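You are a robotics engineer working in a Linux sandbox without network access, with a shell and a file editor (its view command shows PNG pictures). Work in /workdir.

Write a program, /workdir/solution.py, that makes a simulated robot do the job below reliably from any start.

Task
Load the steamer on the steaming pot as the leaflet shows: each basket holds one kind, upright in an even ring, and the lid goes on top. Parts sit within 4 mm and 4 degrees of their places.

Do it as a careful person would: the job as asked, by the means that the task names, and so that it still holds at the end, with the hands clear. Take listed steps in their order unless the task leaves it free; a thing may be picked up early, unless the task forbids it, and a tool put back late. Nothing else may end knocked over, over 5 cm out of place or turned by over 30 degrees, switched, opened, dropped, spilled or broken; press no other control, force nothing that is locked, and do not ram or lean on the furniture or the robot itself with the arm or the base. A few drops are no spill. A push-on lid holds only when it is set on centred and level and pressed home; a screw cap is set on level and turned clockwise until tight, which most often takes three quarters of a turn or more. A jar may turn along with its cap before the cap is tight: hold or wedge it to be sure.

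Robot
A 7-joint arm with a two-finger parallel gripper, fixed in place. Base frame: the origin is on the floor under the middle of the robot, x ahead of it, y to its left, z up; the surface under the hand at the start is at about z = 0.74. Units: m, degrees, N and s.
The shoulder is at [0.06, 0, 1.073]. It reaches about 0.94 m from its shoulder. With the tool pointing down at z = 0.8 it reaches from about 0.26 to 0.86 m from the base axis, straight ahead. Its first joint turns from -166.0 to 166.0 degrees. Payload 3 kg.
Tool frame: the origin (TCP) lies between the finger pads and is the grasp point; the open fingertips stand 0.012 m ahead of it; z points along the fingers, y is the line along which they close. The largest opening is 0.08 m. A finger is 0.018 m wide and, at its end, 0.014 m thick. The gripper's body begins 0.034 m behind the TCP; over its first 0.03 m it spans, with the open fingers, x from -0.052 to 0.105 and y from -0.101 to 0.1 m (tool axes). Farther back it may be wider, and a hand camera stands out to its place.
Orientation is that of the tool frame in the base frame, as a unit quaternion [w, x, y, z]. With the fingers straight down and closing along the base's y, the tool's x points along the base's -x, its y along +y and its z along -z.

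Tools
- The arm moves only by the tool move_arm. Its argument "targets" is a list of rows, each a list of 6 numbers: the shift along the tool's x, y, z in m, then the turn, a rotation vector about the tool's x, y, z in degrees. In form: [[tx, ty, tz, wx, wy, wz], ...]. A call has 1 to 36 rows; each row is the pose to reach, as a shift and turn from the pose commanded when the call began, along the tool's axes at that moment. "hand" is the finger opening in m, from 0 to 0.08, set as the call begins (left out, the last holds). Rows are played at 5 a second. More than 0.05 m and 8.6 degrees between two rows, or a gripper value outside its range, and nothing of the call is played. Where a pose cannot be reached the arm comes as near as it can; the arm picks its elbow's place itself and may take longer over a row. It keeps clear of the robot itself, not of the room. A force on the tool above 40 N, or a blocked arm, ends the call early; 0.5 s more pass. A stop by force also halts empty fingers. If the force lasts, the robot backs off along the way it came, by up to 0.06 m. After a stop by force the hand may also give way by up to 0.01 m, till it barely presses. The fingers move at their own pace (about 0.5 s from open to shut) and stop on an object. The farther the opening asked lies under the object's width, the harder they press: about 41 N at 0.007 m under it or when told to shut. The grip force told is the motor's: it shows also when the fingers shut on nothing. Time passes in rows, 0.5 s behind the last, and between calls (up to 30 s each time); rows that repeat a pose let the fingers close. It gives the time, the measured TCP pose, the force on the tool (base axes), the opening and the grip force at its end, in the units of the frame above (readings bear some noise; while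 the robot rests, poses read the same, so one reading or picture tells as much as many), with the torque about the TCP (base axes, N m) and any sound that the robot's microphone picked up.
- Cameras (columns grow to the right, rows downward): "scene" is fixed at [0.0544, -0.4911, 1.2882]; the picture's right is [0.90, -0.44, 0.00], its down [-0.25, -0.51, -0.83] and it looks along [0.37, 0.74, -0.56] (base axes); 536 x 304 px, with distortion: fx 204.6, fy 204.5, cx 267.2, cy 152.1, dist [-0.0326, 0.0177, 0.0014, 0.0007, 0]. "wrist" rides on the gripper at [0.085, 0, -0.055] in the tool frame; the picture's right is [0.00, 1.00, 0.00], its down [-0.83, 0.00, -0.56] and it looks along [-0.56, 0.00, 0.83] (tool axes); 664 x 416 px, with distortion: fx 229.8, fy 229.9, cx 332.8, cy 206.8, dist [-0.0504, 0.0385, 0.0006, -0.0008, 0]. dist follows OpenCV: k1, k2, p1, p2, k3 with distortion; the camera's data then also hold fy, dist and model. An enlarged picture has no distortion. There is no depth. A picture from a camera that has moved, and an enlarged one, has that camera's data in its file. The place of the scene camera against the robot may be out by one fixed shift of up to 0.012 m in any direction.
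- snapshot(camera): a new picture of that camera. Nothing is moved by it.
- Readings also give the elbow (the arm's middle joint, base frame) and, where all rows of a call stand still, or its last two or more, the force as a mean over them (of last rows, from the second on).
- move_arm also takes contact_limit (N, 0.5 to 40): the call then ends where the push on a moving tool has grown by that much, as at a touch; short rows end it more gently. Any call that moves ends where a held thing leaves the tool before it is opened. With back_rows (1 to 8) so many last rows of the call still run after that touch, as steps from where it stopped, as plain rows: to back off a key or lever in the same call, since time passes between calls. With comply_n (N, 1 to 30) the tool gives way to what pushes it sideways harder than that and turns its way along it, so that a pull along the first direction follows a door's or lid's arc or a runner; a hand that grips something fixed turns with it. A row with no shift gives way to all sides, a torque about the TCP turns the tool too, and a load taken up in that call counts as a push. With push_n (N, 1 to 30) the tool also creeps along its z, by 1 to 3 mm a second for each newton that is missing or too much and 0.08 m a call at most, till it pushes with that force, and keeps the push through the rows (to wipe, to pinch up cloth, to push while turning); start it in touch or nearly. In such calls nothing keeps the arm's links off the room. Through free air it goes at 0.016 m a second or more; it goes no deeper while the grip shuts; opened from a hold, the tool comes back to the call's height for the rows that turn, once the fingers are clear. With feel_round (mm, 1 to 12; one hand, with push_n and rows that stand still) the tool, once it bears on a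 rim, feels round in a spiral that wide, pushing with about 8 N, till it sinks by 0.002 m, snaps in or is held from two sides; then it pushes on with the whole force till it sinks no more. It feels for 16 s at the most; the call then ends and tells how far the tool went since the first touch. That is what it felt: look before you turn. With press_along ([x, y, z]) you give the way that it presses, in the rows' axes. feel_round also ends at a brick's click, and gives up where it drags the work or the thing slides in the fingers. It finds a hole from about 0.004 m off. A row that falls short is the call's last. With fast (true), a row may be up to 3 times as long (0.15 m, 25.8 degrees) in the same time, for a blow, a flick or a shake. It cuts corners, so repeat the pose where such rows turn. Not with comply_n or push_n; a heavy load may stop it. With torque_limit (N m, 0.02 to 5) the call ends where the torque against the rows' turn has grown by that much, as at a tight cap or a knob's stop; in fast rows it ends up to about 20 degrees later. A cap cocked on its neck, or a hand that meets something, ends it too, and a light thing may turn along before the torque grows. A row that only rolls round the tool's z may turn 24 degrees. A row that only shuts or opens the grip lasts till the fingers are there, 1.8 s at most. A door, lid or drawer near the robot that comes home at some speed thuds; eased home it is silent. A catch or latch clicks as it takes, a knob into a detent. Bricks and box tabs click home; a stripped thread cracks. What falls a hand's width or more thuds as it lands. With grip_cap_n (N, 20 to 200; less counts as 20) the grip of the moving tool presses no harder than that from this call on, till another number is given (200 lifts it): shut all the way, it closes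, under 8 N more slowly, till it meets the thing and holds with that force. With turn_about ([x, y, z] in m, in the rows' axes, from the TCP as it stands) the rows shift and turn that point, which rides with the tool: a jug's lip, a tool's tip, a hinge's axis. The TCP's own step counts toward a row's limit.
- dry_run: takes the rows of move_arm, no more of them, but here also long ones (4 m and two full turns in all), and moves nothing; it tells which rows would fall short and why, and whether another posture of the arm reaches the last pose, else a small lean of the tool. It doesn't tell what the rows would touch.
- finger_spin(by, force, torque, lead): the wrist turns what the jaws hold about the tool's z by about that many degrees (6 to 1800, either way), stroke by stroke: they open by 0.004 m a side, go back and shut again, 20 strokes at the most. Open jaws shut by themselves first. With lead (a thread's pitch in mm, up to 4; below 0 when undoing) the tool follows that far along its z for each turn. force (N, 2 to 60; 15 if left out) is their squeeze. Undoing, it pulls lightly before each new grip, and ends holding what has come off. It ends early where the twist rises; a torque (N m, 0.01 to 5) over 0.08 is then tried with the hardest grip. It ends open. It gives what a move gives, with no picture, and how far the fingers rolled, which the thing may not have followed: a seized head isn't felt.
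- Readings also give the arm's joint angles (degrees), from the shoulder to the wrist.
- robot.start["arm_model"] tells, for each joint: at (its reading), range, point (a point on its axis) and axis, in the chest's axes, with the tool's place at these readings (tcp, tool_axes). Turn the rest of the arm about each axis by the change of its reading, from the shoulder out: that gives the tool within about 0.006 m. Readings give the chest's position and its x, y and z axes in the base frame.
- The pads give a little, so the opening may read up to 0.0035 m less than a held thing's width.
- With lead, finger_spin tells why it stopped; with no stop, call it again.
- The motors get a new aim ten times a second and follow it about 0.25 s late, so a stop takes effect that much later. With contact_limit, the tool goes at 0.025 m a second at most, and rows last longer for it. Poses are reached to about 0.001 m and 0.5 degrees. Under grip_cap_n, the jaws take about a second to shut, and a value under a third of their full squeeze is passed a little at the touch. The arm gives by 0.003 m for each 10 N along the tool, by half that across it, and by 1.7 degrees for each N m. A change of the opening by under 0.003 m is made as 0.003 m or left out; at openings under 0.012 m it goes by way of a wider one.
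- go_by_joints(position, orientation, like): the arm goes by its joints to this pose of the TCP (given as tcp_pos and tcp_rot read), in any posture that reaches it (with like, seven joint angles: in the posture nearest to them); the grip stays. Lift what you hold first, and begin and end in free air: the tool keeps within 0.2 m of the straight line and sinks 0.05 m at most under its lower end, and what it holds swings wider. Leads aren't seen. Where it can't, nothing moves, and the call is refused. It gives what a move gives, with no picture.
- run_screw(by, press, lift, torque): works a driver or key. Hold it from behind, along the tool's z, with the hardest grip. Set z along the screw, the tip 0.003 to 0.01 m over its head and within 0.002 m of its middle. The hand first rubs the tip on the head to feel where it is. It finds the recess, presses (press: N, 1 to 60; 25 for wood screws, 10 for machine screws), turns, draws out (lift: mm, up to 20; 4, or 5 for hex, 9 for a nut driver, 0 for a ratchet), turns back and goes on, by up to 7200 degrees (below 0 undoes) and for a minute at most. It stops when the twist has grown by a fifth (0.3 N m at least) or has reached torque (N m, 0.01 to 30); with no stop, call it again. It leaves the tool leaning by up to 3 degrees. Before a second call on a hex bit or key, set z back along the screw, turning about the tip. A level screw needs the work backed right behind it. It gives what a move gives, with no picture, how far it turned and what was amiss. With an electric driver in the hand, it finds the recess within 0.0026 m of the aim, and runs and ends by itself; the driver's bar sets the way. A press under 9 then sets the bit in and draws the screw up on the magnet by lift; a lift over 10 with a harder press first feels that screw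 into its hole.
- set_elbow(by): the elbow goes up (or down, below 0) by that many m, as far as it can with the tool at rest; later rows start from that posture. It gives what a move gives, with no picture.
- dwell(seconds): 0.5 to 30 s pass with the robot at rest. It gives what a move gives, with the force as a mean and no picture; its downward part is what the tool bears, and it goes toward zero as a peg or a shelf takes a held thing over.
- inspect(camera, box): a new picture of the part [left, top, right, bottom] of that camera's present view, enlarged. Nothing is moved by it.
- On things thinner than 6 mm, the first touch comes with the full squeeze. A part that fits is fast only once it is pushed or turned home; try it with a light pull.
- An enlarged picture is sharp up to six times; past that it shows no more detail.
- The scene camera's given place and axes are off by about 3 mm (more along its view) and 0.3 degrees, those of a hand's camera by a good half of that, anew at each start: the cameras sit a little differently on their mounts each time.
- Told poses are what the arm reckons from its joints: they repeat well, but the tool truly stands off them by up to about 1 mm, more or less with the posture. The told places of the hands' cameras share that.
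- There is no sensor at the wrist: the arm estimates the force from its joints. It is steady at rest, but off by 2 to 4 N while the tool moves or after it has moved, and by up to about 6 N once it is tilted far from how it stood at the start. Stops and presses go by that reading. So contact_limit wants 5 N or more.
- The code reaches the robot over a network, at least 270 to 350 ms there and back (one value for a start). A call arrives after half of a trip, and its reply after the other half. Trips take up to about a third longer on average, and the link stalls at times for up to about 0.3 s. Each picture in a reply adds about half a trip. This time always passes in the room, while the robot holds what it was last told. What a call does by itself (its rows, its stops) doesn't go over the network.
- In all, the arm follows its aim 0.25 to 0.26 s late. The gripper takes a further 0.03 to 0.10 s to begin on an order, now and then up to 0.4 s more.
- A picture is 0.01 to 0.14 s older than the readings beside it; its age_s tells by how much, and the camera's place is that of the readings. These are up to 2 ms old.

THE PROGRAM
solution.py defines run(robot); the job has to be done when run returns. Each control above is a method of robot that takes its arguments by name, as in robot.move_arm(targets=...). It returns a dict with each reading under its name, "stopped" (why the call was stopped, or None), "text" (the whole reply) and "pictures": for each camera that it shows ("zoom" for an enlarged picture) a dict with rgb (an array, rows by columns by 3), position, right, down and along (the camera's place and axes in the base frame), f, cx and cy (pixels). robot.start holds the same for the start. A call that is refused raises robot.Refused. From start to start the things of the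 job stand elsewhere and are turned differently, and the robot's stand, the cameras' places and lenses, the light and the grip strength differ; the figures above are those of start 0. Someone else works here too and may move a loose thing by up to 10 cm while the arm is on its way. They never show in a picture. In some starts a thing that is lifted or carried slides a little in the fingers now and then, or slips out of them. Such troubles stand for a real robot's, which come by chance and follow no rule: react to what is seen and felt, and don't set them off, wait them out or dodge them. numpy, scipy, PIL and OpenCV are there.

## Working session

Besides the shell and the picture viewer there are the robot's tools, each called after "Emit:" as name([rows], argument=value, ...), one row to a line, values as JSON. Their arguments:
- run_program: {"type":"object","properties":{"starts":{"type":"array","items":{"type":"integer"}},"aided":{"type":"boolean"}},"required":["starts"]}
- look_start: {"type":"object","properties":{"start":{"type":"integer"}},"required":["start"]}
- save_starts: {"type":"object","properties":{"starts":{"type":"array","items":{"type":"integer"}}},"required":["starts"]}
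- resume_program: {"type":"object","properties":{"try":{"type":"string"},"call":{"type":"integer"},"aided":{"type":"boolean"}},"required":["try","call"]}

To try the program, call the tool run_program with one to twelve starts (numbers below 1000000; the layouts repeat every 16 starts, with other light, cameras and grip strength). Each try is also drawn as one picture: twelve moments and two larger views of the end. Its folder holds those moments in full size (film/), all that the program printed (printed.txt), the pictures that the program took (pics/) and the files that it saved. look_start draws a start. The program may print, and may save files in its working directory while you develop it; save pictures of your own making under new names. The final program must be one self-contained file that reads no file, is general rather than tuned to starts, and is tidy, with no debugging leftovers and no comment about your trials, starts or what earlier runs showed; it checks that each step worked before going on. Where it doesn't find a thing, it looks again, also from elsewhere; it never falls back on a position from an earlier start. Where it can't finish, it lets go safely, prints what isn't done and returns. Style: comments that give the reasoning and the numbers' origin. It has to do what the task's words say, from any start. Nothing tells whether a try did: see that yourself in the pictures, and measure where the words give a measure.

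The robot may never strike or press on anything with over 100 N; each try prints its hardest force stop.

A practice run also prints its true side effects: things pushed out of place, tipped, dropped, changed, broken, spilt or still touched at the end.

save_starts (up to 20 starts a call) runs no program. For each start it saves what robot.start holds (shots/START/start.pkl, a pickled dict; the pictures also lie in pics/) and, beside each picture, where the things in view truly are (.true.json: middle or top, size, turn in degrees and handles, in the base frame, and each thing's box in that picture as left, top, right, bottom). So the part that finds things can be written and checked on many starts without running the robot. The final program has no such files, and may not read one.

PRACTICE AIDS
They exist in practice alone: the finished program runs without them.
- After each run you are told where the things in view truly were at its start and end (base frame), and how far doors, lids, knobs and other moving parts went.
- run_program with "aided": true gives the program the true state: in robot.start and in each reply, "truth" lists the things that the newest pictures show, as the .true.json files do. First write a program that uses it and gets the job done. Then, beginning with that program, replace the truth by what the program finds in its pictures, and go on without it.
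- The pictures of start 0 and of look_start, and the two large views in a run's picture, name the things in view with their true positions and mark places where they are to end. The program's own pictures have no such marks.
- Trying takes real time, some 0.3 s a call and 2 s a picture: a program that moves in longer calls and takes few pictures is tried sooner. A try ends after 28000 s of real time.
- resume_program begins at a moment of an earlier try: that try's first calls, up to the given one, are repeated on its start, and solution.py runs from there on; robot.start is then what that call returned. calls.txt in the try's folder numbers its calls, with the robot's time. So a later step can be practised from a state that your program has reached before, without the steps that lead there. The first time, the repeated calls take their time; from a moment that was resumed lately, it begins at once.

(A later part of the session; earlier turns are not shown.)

```bash
cd /workdir && ls -la . src work && cat src/p1_head.py
```

```text
.:
total 52
drwxr-xr-x  8 agent agent  4096 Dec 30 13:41 .
drwxr-xr-x 22 root  root   4096 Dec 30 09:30 ..
drwxr-xr-x  2 agent agent  4096 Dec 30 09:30 pics
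drwxr-xr-x 10 agent agent  4096 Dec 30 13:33 runs
drwxr-xr-x 38 agent agent  4096 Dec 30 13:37 shots
-rw-r--r--  1 agent agent 17602 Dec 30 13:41 solution.py
drwxr-xr-x  2 agent agent  4096 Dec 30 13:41 src
drwxr-xr-x  3 agent agent  4096 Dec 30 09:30 start0
drwxr-xr-x  2 agent agent  4096 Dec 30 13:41 work

src:
total 28
drwxr-xr-x 2 agent agent 4096 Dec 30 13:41 .
drwxr-xr-x 8 agent agent 4096 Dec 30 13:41 ..
-rw-r--r-- 1 agent agent 8346 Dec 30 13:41 p1_head.py
-rw-r--r-- 1 agent agent 6593 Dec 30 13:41 p2_arm.py

work:
total 20016
drwxr-xr-x 2 agent agent    4096 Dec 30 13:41 .
drwxr-xr-x 8 agent agent    4096 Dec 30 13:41 ..
-rw-r--r-- 1 agent agent 1434747 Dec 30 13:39 a.png
-rw-r--r-- 1 agent agent  714941 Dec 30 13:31 b.png
-rw-r--r-- 1 agent agent    2663 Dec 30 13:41 collect.py
-rw-r--r-- 1 agent agent      38 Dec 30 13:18 last.sh
-rw-r--r-- 1 agent agent    1188 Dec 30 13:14 lib0.py
-rw-r--r-- 1 agent agent 2756506 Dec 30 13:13 m_scene0.png
-rw-r--r-- 1 agent agent 2792403 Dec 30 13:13 m_scene1.png
-rw-r--r-- 1 agent agent 3253444 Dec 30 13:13 m_wrist0.png
-rw-r--r-- 1 agent agent 2995482 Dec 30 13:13 m_wrist1.png
-rw-r--r-- 1 agent agent     451 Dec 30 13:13 mont.py
-rw-r--r-- 1 agent agent  329395 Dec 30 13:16 panel1.png
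-rw-r--r-- 1 agent agent  310006 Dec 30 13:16 panel10.png
-rw-r--r-- 1 agent agent  351870 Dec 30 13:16 panel1_wide.png
-rw-r--r-- 1 agent agent  349726 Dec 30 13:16 panel2.png
-rw-r--r-- 1 agent agent  379002 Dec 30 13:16 panel2_wide.png
-rw-r--r-- 1 agent agent  392678 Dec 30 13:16 panel3.png
-rw-r--r-- 1 agent agent  400778 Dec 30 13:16 panel3_wide.png
-rw-r--r-- 1 agent agent  351680 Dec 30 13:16 panel4.png
-rw-r--r-- 1 agent agent  368565 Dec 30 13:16 panel4_wide.png
-rw-r--r-- 1 agent agent  373088 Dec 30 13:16 panel5.png
-rw-r--r-- 1 agent agent  386676 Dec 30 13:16 panel5_wide.png
-rw-r--r-- 1 agent agent  352940 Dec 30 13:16 panel6.png
-rw-r--r-- 1 agent agent  371532 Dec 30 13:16 panel6_wide.png
-rw-r--r-- 1 agent agent  366677 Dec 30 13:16 panel7.png
-rw-r--r-- 1 agent agent  379000 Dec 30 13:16 panel7_wide.png
-rw-r--r-- 1 agent agent  333994 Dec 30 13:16 panel8.png
-rw-r--r-- 1 agent agent  349531 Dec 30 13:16 panel8_wide.png
-rw-r--r-- 1 agent agent  326935 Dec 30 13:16 panel9.png
-rw-r--r-- 1 agent agent     491 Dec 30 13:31 show.py
-rw-r--r-- 1 agent agent    1281 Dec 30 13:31 vis0.py
"""Load the bamboo steamer on the steaming pot as its leaflet shows.

The leaflet's steps: a basket on the pot, 4 white buns, a basket, 4 green dumplings, a basket,
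5 yellow dumplings, the lid.

All parts are solids of revolution, so one method measures them all: edges in the wrist camera's
pictures are planes that touch the part, and the part's pose is fitted to these planes.  Each part
is measured before it is gripped, again in the hand just above its place, and again once it is
let go; what does not sit right is taken up and set again.

Lengths are in m and angles in degrees.  A tool pose is [x, y, z, yaw, pitch, roll]: all angles
zero is fingers down with the camera on the -x side, and a positive pitch raises the camera.
"""
import itertools
from dataclasses import dataclass, replace

import cv2
import numpy as np
from scipy.spatial.transform import Rotation
from scipy.stats import qmc

MM = 0.001
UP = np.array([0.0, 0.0, 1.0])


class Setback(Exception):
    """A step did not work out; the job looks again and goes on from what it then sees."""


# ---------------------------------------------------------------------------------------------
# The parts
# ---------------------------------------------------------------------------------------------

@dataclass(frozen=True, eq=False)
class Kind:
    """Shape and colour of a part.  Outlines are (radius, height) nodes of convex pieces."""
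    name: str
    colour: tuple           # log(red/green), log(blue/green) once the table has TABLE_COLOUR
    radius: float
    height: float
    outline: tuple = ()
    edges: tuple = ()       # circles (radius, height, side on which the part's own face lies)
    waist: float = 0.0      # height at which the pads should meet a dumpling
    squeeze: float = 0.0    # opening under the width that holds a dumpling with about 2 N


def nodes(*pairs):
    return np.array(pairs, float) * MM


# Sizes and colours are measured on enlarged pictures of the parts.  Soft food keeps a dent from
# 7 N on; the squeezes stay at about a third of that, which is ten times a dumpling's weight.
TABLE_COLOUR = (-0.19, 0.18)
SLATE_COLOUR = (-0.05, 0.08)
NEUTRAL = (0.02, -0.01)
BAMBOO = (0.17, -0.35)
WHITE = Kind("white bun", NEUTRAL, 21 * MM, 32 * MM, waist=11 * MM, squeeze=5 * MM, outline=(
    nodes((15, 0), (19, 4), (21, 10), (20, 16), (16.5, 22), (11, 27), (6, 29.5)),
    nodes((6, 29), (4.7, 32))))
GREEN = Kind("green dumpling", (-0.30, -0.66), 19 * MM, 29 * MM, waist=10.5 * MM, squeeze=4.2 * MM,
             outline=(nodes((13.5, 0), (17.2, 3.6), (19, 9), (18, 14.5), (15, 20), (10, 24.5),
                            (5.4, 26.7)), nodes((5.4, 26.3), (4.2, 29))))
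YELLOW = Kind("yellow dumpling", (0.18, -0.84), 15.5 * MM, 31 * MM, waist=12 * MM, squeeze=3.2 * MM,
              outline=(nodes((12, 0), (14.6, 4), (15.3, 12), (15, 18), (13.7, 23)),
                       nodes((13.7, 23), (15, 28), (4, 31))))
POT = Kind("pot", NEUTRAL, 82 * MM, 60 * MM, edges=((81.6 * MM, 59.5 * MM, -1),))
BASKET = Kind("basket", BAMBOO, 79 * MM, 56 * MM,
              edges=((73 * MM, 56 * MM, 1), (78.3 * MM, 56 * MM, -1)))
LID = Kind("lid", BAMBOO, 81 * MM, 58 * MM, edges=((80.5 * MM, 22 * MM, -1),))
DUMPLINGS = (WHITE, GREEN, YELLOW)

FOOT_DEPTH = 8 * MM         # the foot ring of a basket or the lid sinks this far into its seat
BASKET_FLOOR = 12 * MM      # top of the slats over the basket's foot
BASKET_INNER = 73 * MM
SLATE_THICKNESS = 10 * MM

# From the leaflet's drawings, scaled by the basket's width: the slats run along the pot's handle
# bars, and piece i of n stands 41 mm from the middle, (i + 1/2) / n of a turn from the slats.
LAYERS = ((WHITE, 4), (GREEN, 4), (YELLOW, 5))
RING_RADIUS = 41 * MM


@dataclass(eq=False)
class Thing:
    """A part and where it is: the middle of its underside, its axis and its slats' direction."""
    kind: Kind
    foot: np.ndarray
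    axis: np.ndarray
    turn: float = 0.0

    def at(self, height):
        return self.foot + height * self.axis

    @property
    def middle(self):
        return self.at(0.45 * self.kind.height)

    @property
    def tilt(self):
        return angle_between(self.axis, UP)

    def extent(self, direction):
        """How far a dumpling reaches from its foot along a unit direction."""
        return support(np.vstack(self.kind.outline), direction @ self.axis)

    def moved(self, shift=0.0, rotation=np.eye(3)):
        """The same part after the rigid motion p -> rotation p + shift."""
        return replace(self, foot=rotation @ self.foot + shift, axis=rotation @ self.axis)


# ---------------------------------------------------------------------------------------------
# Geometry
# ---------------------------------------------------------------------------------------------

DOWN = np.diag([-1.0, 1.0, -1.0])
SHOULDER = np.array([0.06, 0.0, 1.073])


def unit(v):
    return v / np.linalg.norm(v, axis=-1, keepdims=True)


def heading(degrees):
    """Level unit vector(s) at that angle from the base's x."""
    a = np.radians(degrees)
    return np.stack([np.cos(a), np.sin(a), np.zeros_like(a)], axis=-1)


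def bearing(v):
    return np.degrees(np.arctan2(v[1], v[0]))


def azimuth(point):
    return bearing(point[:3] - SHOULDER)


def wrap(degrees, period=360.0):
    return (degrees + period / 2) % period - period / 2


def apart(a, b):
    """Level distance between two points."""
    return float(np.hypot(a[0] - b[0], a[1] - b[1]))


def angle_between(a, b):
    return float(np.degrees(np.arccos(np.clip(a @ b, -1.0, 1.0))))


def across(axis):
    """Two unit vectors at right angles to the axis and to each other."""
    first = unit(np.cross(axis, np.eye(3)[np.argmin(np.abs(axis))]))
    return first, np.cross(axis, first)


def support(outline, cosine):
    """Reach of a convex solid of revolution along directions with that cosine to its axis."""
    cosine = np.asarray(cosine)[..., None]
    sine = np.sqrt(np.maximum(1.0 - cosine ** 2, 0.0))
    return (outline[:, 0] * sine + outline[:, 1] * cosine).max(axis=-1)


def axes_of(pose):
    """Tool axes (as columns) of one pose or of an array of poses."""
    return Rotation.from_euler("ZYX", np.asarray(pose)[..., 3:], degrees=True).as_matrix() @ DOWN


def make_pose(position, yaw, pitch=0.0, roll=0.0):
    return np.array([*position, yaw, pitch, roll], float)


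def pose_from(position, axes, near_yaw):
    yaw, pitch, roll = Rotation.from_matrix(axes @ DOWN).as_euler("ZYX", degrees=True)
    return make_pose(position, near_yaw + wrap(yaw - near_yaw), pitch, roll)


def shifted(pose, shift):
    return pose + np.r_[shift, 0.0, 0.0, 0.0]


def into_tool(thing, pose):
    axes = axes_of(pose)
    return thing.moved(-axes.T @ pose[:3], axes.T)


def out_of_tool(thing, pose):
    return thing.moved(pose[:3], axes_of(pose))


def spread_points(count, dimensions):
    """Evenly scattered points in the cube from -1 to 1, the first of them its middle."""
    points = 2 * qmc.Halton(dimensions, scramble=False).random(count) - 1
    points[0] = 0.0
    return points


def least_squares(residuals, start, scale, rounds=12):
    """Gauss-Newton with Cauchy weights, so that stray edges count for little.

    residuals(x) gives the measured misfits (softened beyond scale) and the prior ones (not
    softened, in units of their spread).  Gives the best x and its cost.
    """
    def both(x):
        measured, prior = residuals(x)
        return np.r_[measured / scale, prior], len(measured)

    def cost(r, n):
        return np.log1p(r[:n] ** 2).sum() + (r[n:] ** 2).sum()

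    x = np.array(start, float)
    r, n = both(x)
    for _ in range(rounds):
        weight = np.r_[1 / (1 + r[:n] ** 2), np.ones(len(r) - n)]
        slope = np.stack([(both(x + 1e-5 * e)[0] - r) / 1e-5 for e in np.eye(len(x))], axis=1)
        normal = slope.T @ (weight[:, None] * slope)
        step = -np.linalg.solve(normal + 1e-4 * np.diag(np.diag(normal)) + 1e-6 * np.eye(len(x)),
                                slope.T @ (weight * r))
        for share in (1.5, 1.0, 0.4, 0.1):
            trial = both(x + share * step)[0]
            if cost(trial, n) < cost(r, n):
                break
        gain = cost(r, n) - cost(trial, n)
        if gain > 0:
            x, r = x + share * step, trial
        if gain < 0.01:
            break
    return x, cost(r, n)
```

```bash
cd /workdir && cat src/p2_arm.py && cat work/collect.py && cat work/vis0.py work/show.py work/last.sh
```

```text
# ---------------------------------------------------------------------------------------------
# The arm
# ---------------------------------------------------------------------------------------------

# Joint 7 lets the tool's yaw run from 111 degrees under the arm's azimuth to 217 over it; the
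# elbow's swing uses up to 20 of these.
YAW_RANGE = (-92.0, 198.0)
# The wrist's middle lies 0.207 m behind the TCP and 0.088 m toward the elbow.  Its distance from
# the shoulder runs from 0.20 m (arm folded) to 0.719 m (arm stretched).
WRIST_BACK, WRIST_SIDE = 0.207, 0.088
WRIST_REACH = (0.215, 0.712)


def yaws_at(position, yaw, period=360.0):
    """The values of that yaw, give or take whole periods, that joint 7 allows at a position."""
    first = azimuth(position) + YAW_RANGE[0]
    return np.arange(first + (yaw - first) % period, azimuth(position) + YAW_RANGE[1], period)


def subdivide(poses, step, turn):
    """Poses along the straight legs between the given ones, without the first."""
    path = []
    for a, b in zip(poses, poses[1:]):
        change = np.abs(b - a)
        count = max(np.linalg.norm(change[:3]) / step, change[3:].sum() / turn)
        count = int(np.ceil(count - 1e-6))
        path += [a + (b - a) * (i + 1) / count for i in range(count)]
    return path


class Arm:
    """Moves the tool along poses and knows which poses the joints allow."""

    def __init__(self, robot):
        self.robot = robot
        self.reading = robot.start
        self.model = {key: np.array(value) for key, value in robot.start["arm_model"].items()}
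        self.chest = np.array(robot.start["chest position"])
        self.pose = np.zeros(6)
        self.pose = self.measured

    @property
    def measured(self):
        w, x, y, z = self.reading["tcp_rot"]
        axes = Rotation.from_quat([x, y, z, w]).as_matrix()
        return pose_from(self.reading["tcp_pos"], axes, self.pose[3])

    @property
    def opening(self):
        return self.reading["finger_gap"]

    def follow(self, poses, step=0.035, **options):
        """Go through the poses, by that step in each row.  Gives why a call stopped, or None."""
        path = subdivide([self.pose, *poses], step, 8.0) or [self.pose]
        while path:
            # 20 rows of 8 degrees keep each row's rotation vector short of the wrap at 180.
            rows, path = path[:20], path[20:]
            axes = axes_of(self.pose)
            turns = Rotation.from_matrix(axes.T @ axes_of(rows)).as_rotvec(degrees=True)
            shifts = (np.array(rows)[:, :3] - self.pose[:3]) @ axes
            self.reading = self.robot.move_arm(targets=np.c_[shifts, turns].tolist(), **options)
            self.pose = rows[-1]
            error = np.abs(self.measured - self.pose)
            # Poses are reached to 1 mm and 0.5 degrees; much more means the row fell short.
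            if self.reading["stopped"] or error[:3].max() > 2.5 * MM or error[3:].max() > 1.5:
                self.pose = self.measured
                return self.reading["stopped"] or "fell short"
        return None

    def move(self, *poses, **options):
        """As follow, for moves that have to arrive."""
        why = self.follow(poses, **options)
        if why:
            raise Setback(f"the arm stopped: {why}")

    def hand(self, opening):
        self.reading = self.robot.move_arm(targets=[[0.0] * 6],
                                           hand=float(np.clip(opening, 0.0, 0.08)))

    def raise_elbow(self):
        """Sweeps round the base leave the elbow swung out; bring it back up before work."""
        if abs(self.reading["joint angles"][2]) > 35:
            self.reading = self.robot.set_elbow(by=0.1)

    def forward(self, joints):
        """TCP, tool axes, and each joint's point and axis, at these joint angles."""
        model = self.model
        turns = Rotation.from_rotvec(model["axis"] * (joints - model["at"])[:, None],
                                     degrees=True).as_matrix()
        rotation, shift = np.eye(3), self.chest
        points, axes = [], []
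        for turn, point, axis in zip(turns, model["point"], model["axis"]):
            points.append(rotation @ point + shift)
            axes.append(rotation @ axis)
            rotation = rotation @ turn
            shift = points[-1] - rotation @ point
        return (rotation @ model["tcp"] + shift, rotation @ model["tool_axes"].T,
                np.array(points), np.array(axes))

    def posture(self, pose):
        """The joints' points with the elbow up at that pose, or None where it is out of reach."""
        goal = axes_of(pose)
        flange = pose[:3] - WRIST_BACK * goal[:, 2]
        if np.linalg.norm(flange - SHOULDER) > WRIST_REACH[1] + WRIST_SIDE:
            return None
        joints = np.array([azimuth(flange), 15.0, 0.0, 120.0, 0.0, 45.0, azimuth(flange) - pose[3]])
        mobility = np.array([1.0, 1.0, 0.15, 1.0, 1.0, 1.0, 1.0])     # the elbow swings last
        for _ in range(25):
            tcp, axes, points, joint_axes = self.forward(joints)
            error = np.r_[pose[:3] - tcp, 0.3 * Rotation.from_matrix(goal @ axes.T).as_rotvec()]
            if np.abs(error).max() < 0.5 * MM:
                limits = self.model["range"]
                free = np.minimum(joints - limits[:, 0], limits[:, 1] - joints)
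                reach = np.linalg.norm(points[5] - SHOULDER)
                allowed = (WRIST_REACH[0] < reach < WRIST_REACH[1] and free[3] > 1.5
                           and np.delete(free, 3).min() > 8 and abs(joints[4]) < 110)
                return points if allowed else None
            slope = np.vstack([np.cross(joint_axes, tcp - points).T, 0.3 * joint_axes.T]) * mobility
            step = mobility * (slope.T @ np.linalg.solve(slope @ slope.T + 2e-4 * np.eye(6), error))
            joints = joints + np.degrees(step) * min(1.0, 0.5 / np.abs(step).max())
        return None


def within_reach(pose):
    """The pose, shifted toward or away from the base just enough for an easy reach."""
    outward = heading(azimuth(pose))
    finger = axes_of(pose)[:, 2]
    wrist = pose[:3] - WRIST_BACK * finger - WRIST_SIDE * unit(outward - (outward @ finger) * finger)
    rise, out = wrist[2] - SHOULDER[2], (wrist - SHOULDER) @ outward
    # However high the wrist is, it stays 0.22 m out, so that the hand clears the upper arm.
    nearest = max(np.sqrt(max((WRIST_REACH[0] + 0.03) ** 2 - rise ** 2, 0.0)), 0.22)
    farthest = np.sqrt(max((WRIST_REACH[1] - 0.015) ** 2 - rise ** 2, 0.0))
    return shifted(pose, outward * (np.clip(out, nearest, farthest) - out))


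import pickle,time
CAMP=np.array([0.085,0,-0.055]); CAMA=np.array([[0,1,0],[-0.8282,0,-0.5603],[-0.5603,0,0.8282]])
def run(robot):
    arm=Arm(robot); log=[]; t0=time.time(); things={}
    def go(*p,**k):
        why=arm.follow(p,**k)
        P=arm.posture(p[-1])
        if why or P is None: print('WHY',why,P is None,np.round(p[-1],3),arm.reading['joint angles'],arm.reading['text'][-330:-150] if why else '')
    def keep(tag,r,cam):
        log.append(dict(tag=tag,pic=r['pictures'][cam],truth=r.get('truth'),pose=arm.measured,gap=arm.opening))
        for t in r['truth']:
            for k in list(things):
                if k[0]==t['name'] and apart(k[1],t['centre'])<0.02: del things[k]
            things[t['name'],tuple(t['centre'])]=t
    def zoom(tag,P,size):
        m=arm.measured; d=CAMA@(axes_of(m).T@(P-m[:3])-CAMP); u,v=332+230*d[0]/d[2],207+230*d[1]/d[2]; h=max(35,230*size/d[2])
        keep(tag,robot.inspect(camera='wrist',box=[max(0,u-h),max(0,v-h),min(663,u+h),min(415,v+h)]),'zoom')
    def campose(target,dist,yaw,pitch,off):
        R=axes_of(make_pose([0,0,0],yaw,pitch)); a=np.radians(off); sight=R@(CAMA[2]*np.cos(a)+CAMA[1]*np.sin(a))
        return within_reach(make_pose(target-dist*sight-R@CAMP,yaw,pitch))
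    def travel(p,z):
        a=arm.pose.copy(); a[2]=max(z,a[2]); b=p.copy(); b[2]=max(z,b[2])
        go(*[within_reach(q) for q in [a]+subdivide([a,b],0.08,30)],p)
    azs=np.arange(-75,76,30.0)
    if azimuth(arm.pose)>0: azs=azs[::-1]
    arm.hand(0.015)
    for az in azs:
        travel(campose(SHOULDER*[1,1,0]+0.6*heading(az)+[0,0,.74],0.48,az,22,0),1.11)
        keep('survey',robot.snapshot(camera='wrist'),'wrist')
    arm.hand(0.08); arm.raise_elbow()
    pot=np.array([t for t in things.values() if 'pot' in t['name']][0]['centre'])*[1,1,0]+[0,0,.8]; az=azimuth(pot)
    for rel,dist,pitch in [(-80,.2,0),(0,.3,30),(10,.2,0),(100,.2,0),(180,.3,25),(190,.2,0)]:
        travel(campose(pot,dist,az+rel,pitch,-8),1.1 if rel==-80 else 0.9); zoom('pot',pot,0.1)
    for t in list(things.values()):
        c=np.array(t['centre']); az=azimuth(c)
        if 'basket' in t['name'] or 'lid' in t['name']:
            travel(campose(c,0.28,az,15,-5),0.95); zoom(t['name'],c,0.1)
    n=0
    for t in list(things.values()):
        c=np.array(t['centre']); az=azimuth(c)
        if 'dump' not in t['name'] and 'bun' not in t['name']: continue
        n+=1
        if t['tilt']==0 and n%2: continue
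        for rel in [-50,50]:
            travel(campose(c,0.175,az+rel,0,10),0.88 if rel<0 else 0.8); zoom((t['name'],t['centre']),c,0.04)
    pickle.dump((log,things),open('log.pkl','wb')); print('real',time.time()-t0)
import numpy as np, cv2, json, pickle
class Pic:
    def __init__(s,p):
        s.rgb=np.asarray(p['rgb']); s.o=np.array(p['position'],float); A=np.array([p['right'],p['down'],p['along']],float)
        u,_,v=np.linalg.svd(A); s.A=u@v; s.f=p['f']; s.fy=p.get('fy',s.f); s.c=np.array([p['cx'],p['cy']]); s.k=np.array(p['dist']) if 'dist' in p else np.zeros(5)
    def px(s,P):
        d=(np.asarray(P)-s.o)@s.A.T; x,y=d[...,0]/d[...,2],d[...,1]/d[...,2]; r=x*x+y*y; k=s.k
        g=1+r*(k[0]+r*(k[1]+r*k[4]))
        return np.stack([s.c[0]+s.f*(x*g+2*k[2]*x*y+k[3]*(r+2*x*x)),s.c[1]+s.fy*(y*g+k[2]*(r+2*y*y)+2*k[3]*x*y)],-1)
    def ray(s,uv):
        uv=np.asarray(uv,float); K=np.array([[s.f,0,s.c[0]],[0,s.fy,s.c[1]],[0,0,1]])
        n=cv2.undistortPointsIter(uv.reshape(-1,1,2),K,s.k,None,None,(3,30,1e-9)).reshape(-1,2)
        d=np.c_[n,np.ones(len(n))]@s.A; return (d/np.linalg.norm(d,axis=1)[:,None]).reshape(uv.shape[:-1]+(3,))
    def hit(s,uv,z):
        d=s.ray(uv); return s.o+d*((z-s.o[2])/d[...,2:])
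    def samp(s,P):
        uv=s.px(P).astype(np.float32); return cv2.remap(s.rgb.astype(np.float32),uv[...,0],uv[...,1],cv2.INTER_LINEAR)
def load(path):
    p=json.load(open(path.replace('.png','.json'))); p['rgb']=cv2.imread(path)[:,:,::-1].copy(); return Pic(p)
import cv2,numpy as np
def sheet(ims,cols,w,path='/workdir/work/a.png',rgb=True):
    out=[]
    for im in ims:
        h=int(w*415/664); x=cv2.resize(im,(w,h),interpolation=cv2.INTER_AREA if im.shape[1]>w else cv2.INTER_CUBIC) if abs(im.shape[1]/im.shape[0]-1.6)<.3 else cv2.resize(im,(w,w)); out.append(x)
    while len(out)%cols: out.append(np.zeros_like(out[0]))
    m=np.vstack([np.hstack(out[i:i+cols]) for i in range(0,len(out),cols)])
    cv2.imwrite(path,m[:,:,::-1] if rgb else m)
ls -d /workdir/runs/* | tail -${1:-1}
```

Emit:
run_program(starts=[0,1,3,5,6,9,10,14], aided=true)

```text
start 0: the program ran to its end; ended at 139 s after 64 calls; force stops 0; side effects: none; picture: runs/010_start0/film.png
truly, at the start (base frame, m): steaming pot middle [0.58, 0.03, 0.77], turned -90.0 degrees; bamboo basket middle [0.65, 0.23, 0.768], turned -93.0 degrees; white bun middle [0.702, -0.085, 0.762], turned -111.0 degrees; white bun middle [0.84, -0.243, 0.756], turned -92.0 degrees; white bun middle [0.637, -0.334, 0.766], turned -18.0 degrees; white bun middle [0.417, 0.045, 0.756], turned 104.0 degrees; bamboo basket middle [0.75, 0.429, 0.768], turned -103.0 degrees; round green dumpling middle [0.611, -0.109, 0.764], turned 98.0 degrees; round green dumpling middle [0.459, -0.152, 0.764], turned -125.0 degrees; round green dumpling middle [0.506, -0.403, 0.754], turned 149.0 degrees; round green dumpling middle [0.374, -0.155, 0.754], turned 163.0 degrees; bamboo basket middle [0.45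, 0.225, 0.768], turned -10.0 degrees; open yellow dumpling middle [0.431, -0.349, 0.765], turned 13.0 degrees; open yellow dumpling middle [0.74, -0.198, 0.756], turned 91.0 degrees; open yellow dumpling middle [0.727, 0.06, 0.755], turned 168.0 degrees; open yellow dumpling middle [0.769, -0.273, 0.755], turned -147.0 degrees
truly, at the end (base frame, m): steaming pot middle [0.58, 0.03, 0.77], turned -90.0 degrees; bamboo basket middle [0.65, 0.23, 0.768], turned -93.0 degrees; white bun middle [0.702, -0.085, 0.762], turned -111.0 degrees; white bun middle [0.84, -0.243, 0.756], turned -92.0 degrees; white bun middle [0.637, -0.334, 0.766], turned -18.0 degrees; white bun middle [0.417, 0.045, 0.756], turned 104.0 degrees; bamboo basket middle [0.75, 0.429, 0.768], turned -103.0 degrees; round green dumpling middle [0.611, -0.109, 0.764], turned 98.0 degrees; round green dumpling middle [0.459, -0.152, 0.764], turned -125.0 degrees; round green dumpling middle [0.506, -0.403, 0.754], turned 149.0 degrees; round green dumpling middle [0.374, -0.155, 0.754], turned 163.0 degrees; bamboo basket middle [0.45, 0.225, 0.768], turned -10.0 degrees; open yellow dumpling middle [0.431, -0.349, 0.765], turned 13.0 degrees; open yellow dumpling middle [0.74, -0.198, 0.756], turned 91.0 degrees; open yellow dumpling middle [0.727, 0.06, 0.755], turned 168.0 degrees; open yellow dumpling middle [0.769, -0.273, 0.755], turned -147.0 degrees
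real 72.63041067123413

start 1: the program ran to its end; ended at 133 s after 60 calls; force stops 0; side effects: none; picture: runs/010_start1/film.png
truly, at the start (base frame, m): steaming pot middle [0.555, 0.018, 0.77], turned -96.0 degrees; bamboo basket middle [0.622, 0.224, 0.768], turned -85.0 degrees; white bun middle [0.493, -0.269, 0.766], turned -13.0 degrees; white bun middle [0.325, -0.076, 0.756], turned 165.0 degrees; white bun middle [0.394, 0.087, 0.756], turned -113.0 degrees; white bun middle [0.711, -0.193, 0.756], turned 13.0 degrees; bamboo basket middle [0.618, 0.438, 0.768], turned -22.0 degrees; round green dumpling middle [0.387, -0.323, 0.764], turned 129.0 degrees; round green dumpling middle [0.4, -0.088, 0.76], turned -12.0 degrees; round green dumpling middle [0.326, -0.143, 0.754], turned -106.0 degrees; round green dumpling middle [0.378, -0.243, 0.764], turned -9.0 degrees; bamboo basket middle [0.397, 0.231, 0.768], turned -9.0 degrees; open yellow dumpling middle [0.348, -0.451, 0.755], turned -154.0 degrees; open yellow dumpling middle [0.478, -0.436, 0.755], turned -162.0 degrees; open yellow dumpling middle [0.554, -0.262, 0.765], turned 27.0 degrees; open yellow dumpling middle [0.696, -0.274, 0.755], turned -153.0 degrees
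truly, at the end (base frame, m): steaming pot middle [0.555, 0.018, 0.77], turned -96.0 degrees; bamboo basket middle [0.622, 0.224, 0.768], turned -85.0 degrees; white bun middle [0.493, -0.269, 0.766], turned -13.0 degrees; white bun middle [0.325, -0.076, 0.756], turned 165.0 degrees; white bun middle [0.394, 0.087, 0.756], turned -113.0 degrees; white bun middle [0.711, -0.193, 0.756], turned 13.0 degrees; bamboo basket middle [0.618, 0.438, 0.768], turned -22.0 degrees; round green dumpling middle [0.387, -0.323, 0.764], turned 129.0 degrees; round green dumpling middle [0.4, -0.088, 0.76], turned -12.0 degrees; round green dumpling middle [0.326, -0.143, 0.754], turned -106.0 degrees; round green dumpling middle [0.378, -0.243, 0.764], turned -9.0 degrees; bamboo basket middle [0.397, 0.231, 0.768], turned -9.0 degrees; open yellow dumpling middle [0.348, -0.451, 0.755], turned -154.0 degrees; open yellow dumpling middle [0.478, -0.436, 0.755], turned -162.0 degrees; open yellow dumpling middle [0.554, -0.262, 0.765], turned 27.0 degrees; open yellow dumpling middle [0.696, -0.274, 0.755], turned -153.0 degrees
real 70.45474028587341

start 3: the program ran to its end; ended at 146 s after 65 calls; force stops 0; side effects: none; picture: runs/010_start3/film.png
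truly, at the start (base frame, m): steaming pot middle [0.432, 0.476, 0.77], turned -45.0 degrees; bamboo basket middle [0.33, 0.65, 0.768], turned -43.0 degrees; white bun middle [0.596, 0.404, 0.766], turned -51.0 degrees; white bun middle [0.618, 0.198, 0.766], turned 75.0 degrees; white bun middle [0.707, 0.164, 0.761], turned -65.0 degrees; white bun middle [0.701, 0.08, 0.756], turned -48.0 degrees; bamboo basket middle [0.225, 0.848, 0.768], turned 102.0 degrees; round green dumpling middle [0.843, 0.226, 0.754], turned -165.0 degrees; round green dumpling middle [0.503, 0.346, 0.764], turned -89.0 degrees; round green dumpling middle [0.433, 0.274, 0.764], turned -79.0 degrees; round green dumpling middle [0.765, 0.459, 0.754], turned -162.0 degrees; bamboo basket middle [0.187, 0.518, 0.768], turned 36.0 degrees; open yellow dumpling middle [0.687, 0.324, 0.765], turned -103.0 degrees; open yellow dumpling middle [0.704, 0.261, 0.765], turned 2.0 degrees; open yellow dumpling middle [0.632, 0.029, 0.755], turned 153.0 degrees; open yellow dumpling middle [0.471, 0.123, 0.755], turned -61.0 degrees
truly, at the end (base frame, m): steaming pot middle [0.432, 0.476, 0.77], turned -45.0 degrees; bamboo basket middle [0.33, 0.65, 0.768], turned -43.0 degrees; white bun middle [0.596, 0.404, 0.766], turned -51.0 degrees; white bun middle [0.618, 0.198, 0.766], turned 75.0 degrees; white bun middle [0.707, 0.164, 0.761], turned -65.0 degrees; white bun middle [0.701, 0.08, 0.756], turned -48.0 degrees; bamboo basket middle [0.225, 0.848, 0.768], turned 102.0 degrees; round green dumpling middle [0.843, 0.226, 0.754], turned -165.0 degrees; round green dumpling middle [0.503, 0.346, 0.764], turned -89.0 degrees; round green dumpling middle [0.433, 0.274, 0.764], turned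 -79.0 degrees; round green dumpling middle [0.765, 0.459, 0.754], turned -162.0 degrees; bamboo basket middle [0.187, 0.518, 0.768], turned 36.0 degrees; open yellow dumpling middle [0.687, 0.324, 0.765], turned -103.0 degrees; open yellow dumpling middle [0.704, 0.261, 0.765], turned 2.0 degrees; open yellow dumpling middle [0.632, 0.029, 0.755], turned 153.0 degrees; open yellow dumpling middle [0.471, 0.123, 0.755], turned -61.0 degrees
real 75.75895857810974

start 5: the program ran to its end; ended at 145 s after 67 calls; force stops 0; side effects: none; picture: runs/010_start5/film.png
truly, at the start (base frame, m): steaming pot middle [0.351, 0.384, 0.77], turned -48.0 degrees; bamboo basket middle [0.246, 0.588, 0.768], turned -46.0 degrees; white bun middle [0.693, 0.331, 0.756], turned 91.0 degrees; white bun middle [0.656, 0.175, 0.766], turned 163.0 degrees; white bun middle [0.606, 0.226, 0.766], turned 119.0 degrees; white bun middle [0.268, 0.218, 0.756], turned -159.0 degrees; bamboo basket middle [0.133, 0.809, 0.768], turned 26.0 degrees; round green dumpling middle [0.364, 0.206, 0.764], turned -64.0 degrees; round green dumpling middle [0.193, 0.32, 0.754], turned 27.0 degrees; round green dumpling middle [0.472, 0.097, 0.764], turned 18.0 degrees; round green dumpling middle [0.482, 0.264, 0.764], turned -140.0 degrees; bamboo basket middle [0.127, 0.445, 0.768], turned 41.0 degrees; open yellow dumpling middle [0.592, 0.319, 0.765], turned -173.0 degrees; open yellow dumpling middle [0.758, 0.17, 0.755], turned 115.0 degrees; open yellow dumpling middle [0.473, 0.376, 0.755], turned -130.0 degrees; open yellow dumpling middle [0.411, 0.038, 0.755], turned -158.0 degrees
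truly, at the end (base frame, m): steaming pot middle [0.351, 0.384, 0.77], turned -48.0 degrees; bamboo basket middle [0.246, 0.588, 0.768], turned -46.0 degrees; white bun middle [0.693, 0.331, 0.756], turned 91.0 degrees; white bun middle [0.656, 0.175, 0.766], turned 163.0 degrees; white bun middle [0.606, 0.226, 0.766], turned 119.0 degrees; white bun middle [0.268, 0.218, 0.756], turned -159.0 degrees; bamboo basket middle [0.133, 0.809, 0.768], turned 26.0 degrees; round green dumpling middle [0.364, 0.206, 0.764], turned -64.0 degrees; round green dumpling middle [0.193, 0.32, 0.754], turned 27.0 degrees; round green dumpling middle [0.472, 0.097, 0.764], turned 18.0 degrees; round green dumpling middle [0.482, 0.264, 0.764], turned -140.0 degrees; bamboo basket middle [0.127, 0.445, 0.768], turned 41.0 degrees; open yellow dumpling middle [0.592, 0.319, 0.765], turned -173.0 degrees; open yellow dumpling middle [0.758, 0.17, 0.755], turned 115.0 degrees; open yellow dumpling middle [0.473, 0.376, 0.755], turned -130.0 degrees; open yellow dumpling middle [0.411, 0.038, 0.755], turned -158.0 degrees
real 76.91106247901917

start 6: the program ran to its end; ended at 143 s after 65 calls; force stops 0; side effects: none; picture: runs/010_start6/film.png
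truly, at the start (base frame, m): steaming pot middle [0.461, 0.425, 0.77], turned -46.0 degrees; bamboo basket middle [0.364, 0.612, 0.768], turned -45.0 degrees; white bun middle [0.757, 0.427, 0.756], turned 63.0 degrees; white bun middle [0.622, 0.193, 0.766], turned 75.0 degrees; white bun middle [0.433, 0.173, 0.756], turned 60.0 degrees; white bun middle [0.332, 0.325, 0.756], turned -114.0 degrees; bamboo basket middle [0.23, 0.746, 0.768], turned -5.0 degrees; round green dumpling middle [0.672, 0.105, 0.764], turned 130.0 degrees; round green dumpling middle [0.551, 0.226, 0.764], turned -179.0 degrees; round green dumpling middle [0.488, 0.13, 0.754], turned 76.0 degrees; round green dumpling middle [0.851, 0.329, 0.754], turned 141.0 degrees; bamboo basket middle [0.249, 0.468, 0.768], turned 45.0 degrees; open yellow dumpling middle [0.537, 0.371, 0.755], turned -135.0 degrees; open yellow dumpling middle [0.498, 0.26, 0.765], turned 54.0 degrees; open yellow dumpling middle [0.356, 0.218, 0.755], turned 150.0 degrees; open yellow dumpling middle [0.454, 0.235, 0.765], turned 60.0 degrees
truly, at the end (base frame, m): steaming pot middle [0.461, 0.425, 0.77], turned -46.0 degrees; bamboo basket middle [0.364, 0.612, 0.768], turned -45.0 degrees; white bun middle [0.779, 0.339, 0.756], turned 62.0 degrees; white bun middle [0.622, 0.193, 0.766], turned 75.0 degrees; white bun middle [0.433, 0.173, 0.756], turned 60.0 degrees; white bun middle [0.332, 0.325, 0.756], turned -114.0 degrees; bamboo basket middle [0.23, 0.746, 0.768], turned -5.0 degrees; round green dumpling middle [0.672, 0.105, 0.764], turned 130.0 degrees; round green dumpling middle [0.551, 0.226, 0.764], turned -179.0 degrees; round green dumpling middle [0.488, 0.13, 0.754], turned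 76.0 degrees; round green dumpling middle [0.851, 0.329, 0.754], turned 141.0 degrees; bamboo basket middle [0.249, 0.468, 0.768], turned 45.0 degrees; open yellow dumpling middle [0.537, 0.371, 0.755], turned -135.0 degrees; open yellow dumpling middle [0.498, 0.26, 0.765], turned 54.0 degrees; open yellow dumpling middle [0.356, 0.218, 0.755], turned 150.0 degrees; open yellow dumpling middle [0.454, 0.235, 0.765], turned 60.0 degrees
real 74.88957381248474

start 9: the program ran to its end; ended at 157 s after 69 calls; force stops 0; side effects: none; picture: runs/010_start9/film.png
truly, at the start (base frame, m): steaming pot middle [0.389, 0.431, 0.77], turned -45.0 degrees; bamboo basket middle [0.293, 0.612, 0.768], turned -45.0 degrees; white bun middle [0.766, 0.332, 0.756], turned 53.0 degrees; white bun middle [0.604, 0.322, 0.766], turned -76.0 degrees; white bun middle [0.492, 0.083, 0.761], turned 31.0 degrees; white bun middle [0.329, 0.206, 0.756], turned 124.0 degrees; bamboo basket middle [0.159, 0.766, 0.768], turned -4.0 degrees; round green dumpling middle [0.42, 0.299, 0.759], turned 28.0 degrees; round green dumpling middle [0.521, 0.442, 0.753], turned 11.0 degrees; round green dumpling middle [0.801, 0.212, 0.754], turned -140.0 degrees; round green dumpling middle [0.208, 0.339, 0.754], turned -48.0 degrees; bamboo basket middle [0.159, 0.477, 0.768], turned 35.0 degrees; open yellow dumpling middle [0.573, 0.074, 0.765], turned 143.0 degrees; open yellow dumpling middle [0.568, 0.268, 0.765], turned 87.0 degrees; open yellow dumpling middle [0.398, 0.235, 0.765], turned -171.0 degrees; open yellow dumpling middle [0.472, 0.152, 0.765], turned 162.0 degrees
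truly, at the end (base frame, m): steaming pot middle [0.389, 0.431, 0.77], turned -45.0 degrees; bamboo basket middle [0.293, 0.612, 0.768], turned -45.0 degrees; white bun middle [0.766, 0.332, 0.756], turned 53.0 degrees; white bun middle [0.604, 0.322, 0.766], turned -76.0 degrees; white bun middle [0.492, 0.083, 0.761], turned 31.0 degrees; white bun middle [0.329, 0.206, 0.756], turned 124.0 degrees; bamboo basket middle [0.159, 0.766, 0.768], turned -4.0 degrees; round green dumpling middle [0.42, 0.299, 0.759], turned 28.0 degrees; round green dumpling middle [0.521, 0.442, 0.753], turned 11.0 degrees; round green dumpling middle [0.801, 0.212, 0.754], turned -140.0 degrees; round green dumpling middle [0.208, 0.339, 0.754], turned -48.0 degrees; bamboo basket middle [0.159, 0.477, 0.768], turned 35.0 degrees; open yellow dumpling middle [0.573, 0.074, 0.765], turned 143.0 degrees; open yellow dumpling middle [0.568, 0.268, 0.765], turned 87.0 degrees; open yellow dumpling middle [0.398, 0.235, 0.765], turned -171.0 degrees; open yellow dumpling middle [0.472, 0.152, 0.765], turned 162.0 degrees
real 83.9735746383667

start 10: the program ran to its end; ended at 144 s after 65 calls; force stops 0; side effects: none; picture: runs/010_start10/film.png
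truly, at the start (base frame, m): steaming pot middle [0.456, 0.479, 0.77], turned -45.0 degrees; bamboo basket middle [0.329, 0.647, 0.768], turned -45.0 degrees; white bun middle [0.607, 0.304, 0.766], turned 24.0 degrees; white bun middle [0.505, 0.181, 0.766], turned 64.0 degrees; white bun middle [0.386, 0.176, 0.756], turned -12.0 degrees; white bun middle [0.459, 0.118, 0.756], turned -160.0 degrees; bamboo basket middle [0.241, 0.843, 0.768], turned 117.0 degrees; round green dumpling middle [0.785, 0.474, 0.754], turned -43.0 degrees; round green dumpling middle [0.408, 0.241, 0.76], turned 171.0 degrees; round green dumpling middle [0.548, 0.069, 0.754], turned 29.0 degrees; round green dumpling middle [0.301, 0.318, 0.754], turned 66.0 degrees; bamboo basket middle [0.198, 0.51, 0.768], turned 33.0 degrees; open yellow dumpling middle [0.794, 0.22, 0.755], turned -133.0 degrees; open yellow dumpling middle [0.671, 0.204, 0.765], turned 152.0 degrees; open yellow dumpling middle [0.332, 0.377, 0.755], turned 130.0 degrees; open yellow dumpling middle [0.741, 0.132, 0.755], turned 82.0 degrees
truly, at the end (base frame, m): steaming pot middle [0.456, 0.479, 0.77], turned -45.0 degrees; bamboo basket middle [0.329, 0.647, 0.768], turned -45.0 degrees; white bun middle [0.607, 0.304, 0.766], turned 24.0 degrees; white bun middle [0.505, 0.181, 0.766], turned 64.0 degrees; white bun middle [0.386, 0.176, 0.756], turned -12.0 degrees; white bun middle [0.487, 0.13, 0.756], turned -160.0 degrees; bamboo basket middle [0.241, 0.843, 0.768], turned 117.0 degrees; round green dumpling middle [0.785, 0.474, 0.754], turned -43.0 degrees; round green dumpling middle [0.408, 0.241, 0.76], turned 171.0 degrees; round green dumpling middle [0.548, 0.069, 0.754], turned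 29.0 degrees; round green dumpling middle [0.301, 0.318, 0.754], turned 66.0 degrees; bamboo basket middle [0.198, 0.51, 0.768], turned 33.0 degrees; open yellow dumpling middle [0.794, 0.22, 0.755], turned -133.0 degrees; open yellow dumpling middle [0.671, 0.204, 0.765], turned 152.0 degrees; open yellow dumpling middle [0.332, 0.377, 0.755], turned 130.0 degrees; open yellow dumpling middle [0.741, 0.132, 0.755], turned 82.0 degrees
real 74.65622901916504

start 14: the program ran to its end; ended at 146 s after 66 calls; force stops 0; side effects: none; picture: runs/010_start14/film.png
truly, at the start (base frame, m): steaming pot middle [0.457, 0.416, 0.77], turned 136.0 degrees; bamboo basket middle [0.329, 0.576, 0.768], turned -45.0 degrees; white bun middle [0.621, 0.328, 0.766], turned 127.0 degrees; white bun middle [0.704, 0.208, 0.766], turned 8.0 degrees; white bun middle [0.721, 0.347, 0.756], turned 63.0 degrees; white bun middle [0.331, 0.187, 0.756], turned 99.0 degrees; bamboo basket middle [0.264, 0.783, 0.768], turned 133.0 degrees; round green dumpling middle [0.525, 0.003, 0.754], turned 74.0 degrees; round green dumpling middle [0.262, 0.278, 0.754], turned -58.0 degrees; round green dumpling middle [0.474, 0.053, 0.754], turned 131.0 degrees; round green dumpling middle [0.62, 0.039, 0.764], turned -141.0 degrees; bamboo basket middle [0.195, 0.435, 0.768], turned 38.0 degrees; open yellow dumpling middle [0.793, 0.188, 0.765], turned -33.0 degrees; open yellow dumpling middle [0.458, 0.147, 0.765], turned -139.0 degrees; open yellow dumpling middle [0.705, 0.009, 0.756], turned 50.0 degrees; open yellow dumpling middle [0.668, 0.273, 0.765], turned 115.0 degrees
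truly, at the end (base frame, m): steaming pot middle [0.457, 0.416, 0.77], turned 136.0 degrees; bamboo basket middle [0.329, 0.576, 0.768], turned -45.0 degrees; white bun middle [0.621, 0.328, 0.766], turned 127.0 degrees; white bun middle [0.704, 0.208, 0.766], turned 8.0 degrees; white bun middle [0.721, 0.347, 0.756], turned 63.0 degrees; white bun middle [0.331, 0.187, 0.756], turned 99.0 degrees; bamboo basket middle [0.264, 0.783, 0.768], turned 133.0 degrees; round green dumpling middle [0.525, 0.003, 0.754], turned 74.0 degrees; round green dumpling middle [0.262, 0.278, 0.754], turned -58.0 degrees; round green dumpling middle [0.474, 0.053, 0.754], turned 131.0 degrees; round green dumpling middle [0.62, 0.039, 0.764], turned -141.0 degrees; bamboo basket middle [0.195, 0.435, 0.768], turned 38.0 degrees; open yellow dumpling middle [0.793, 0.188, 0.765], turned -33.0 degrees; open yellow dumpling middle [0.458, 0.147, 0.765], turned -139.0 degrees; open yellow dumpling middle [0.705, 0.009, 0.756], turned 50.0 degrees; open yellow dumpling middle [0.668, 0.273, 0.765], turned 115.0 degrees
real 75.52951884269714
```

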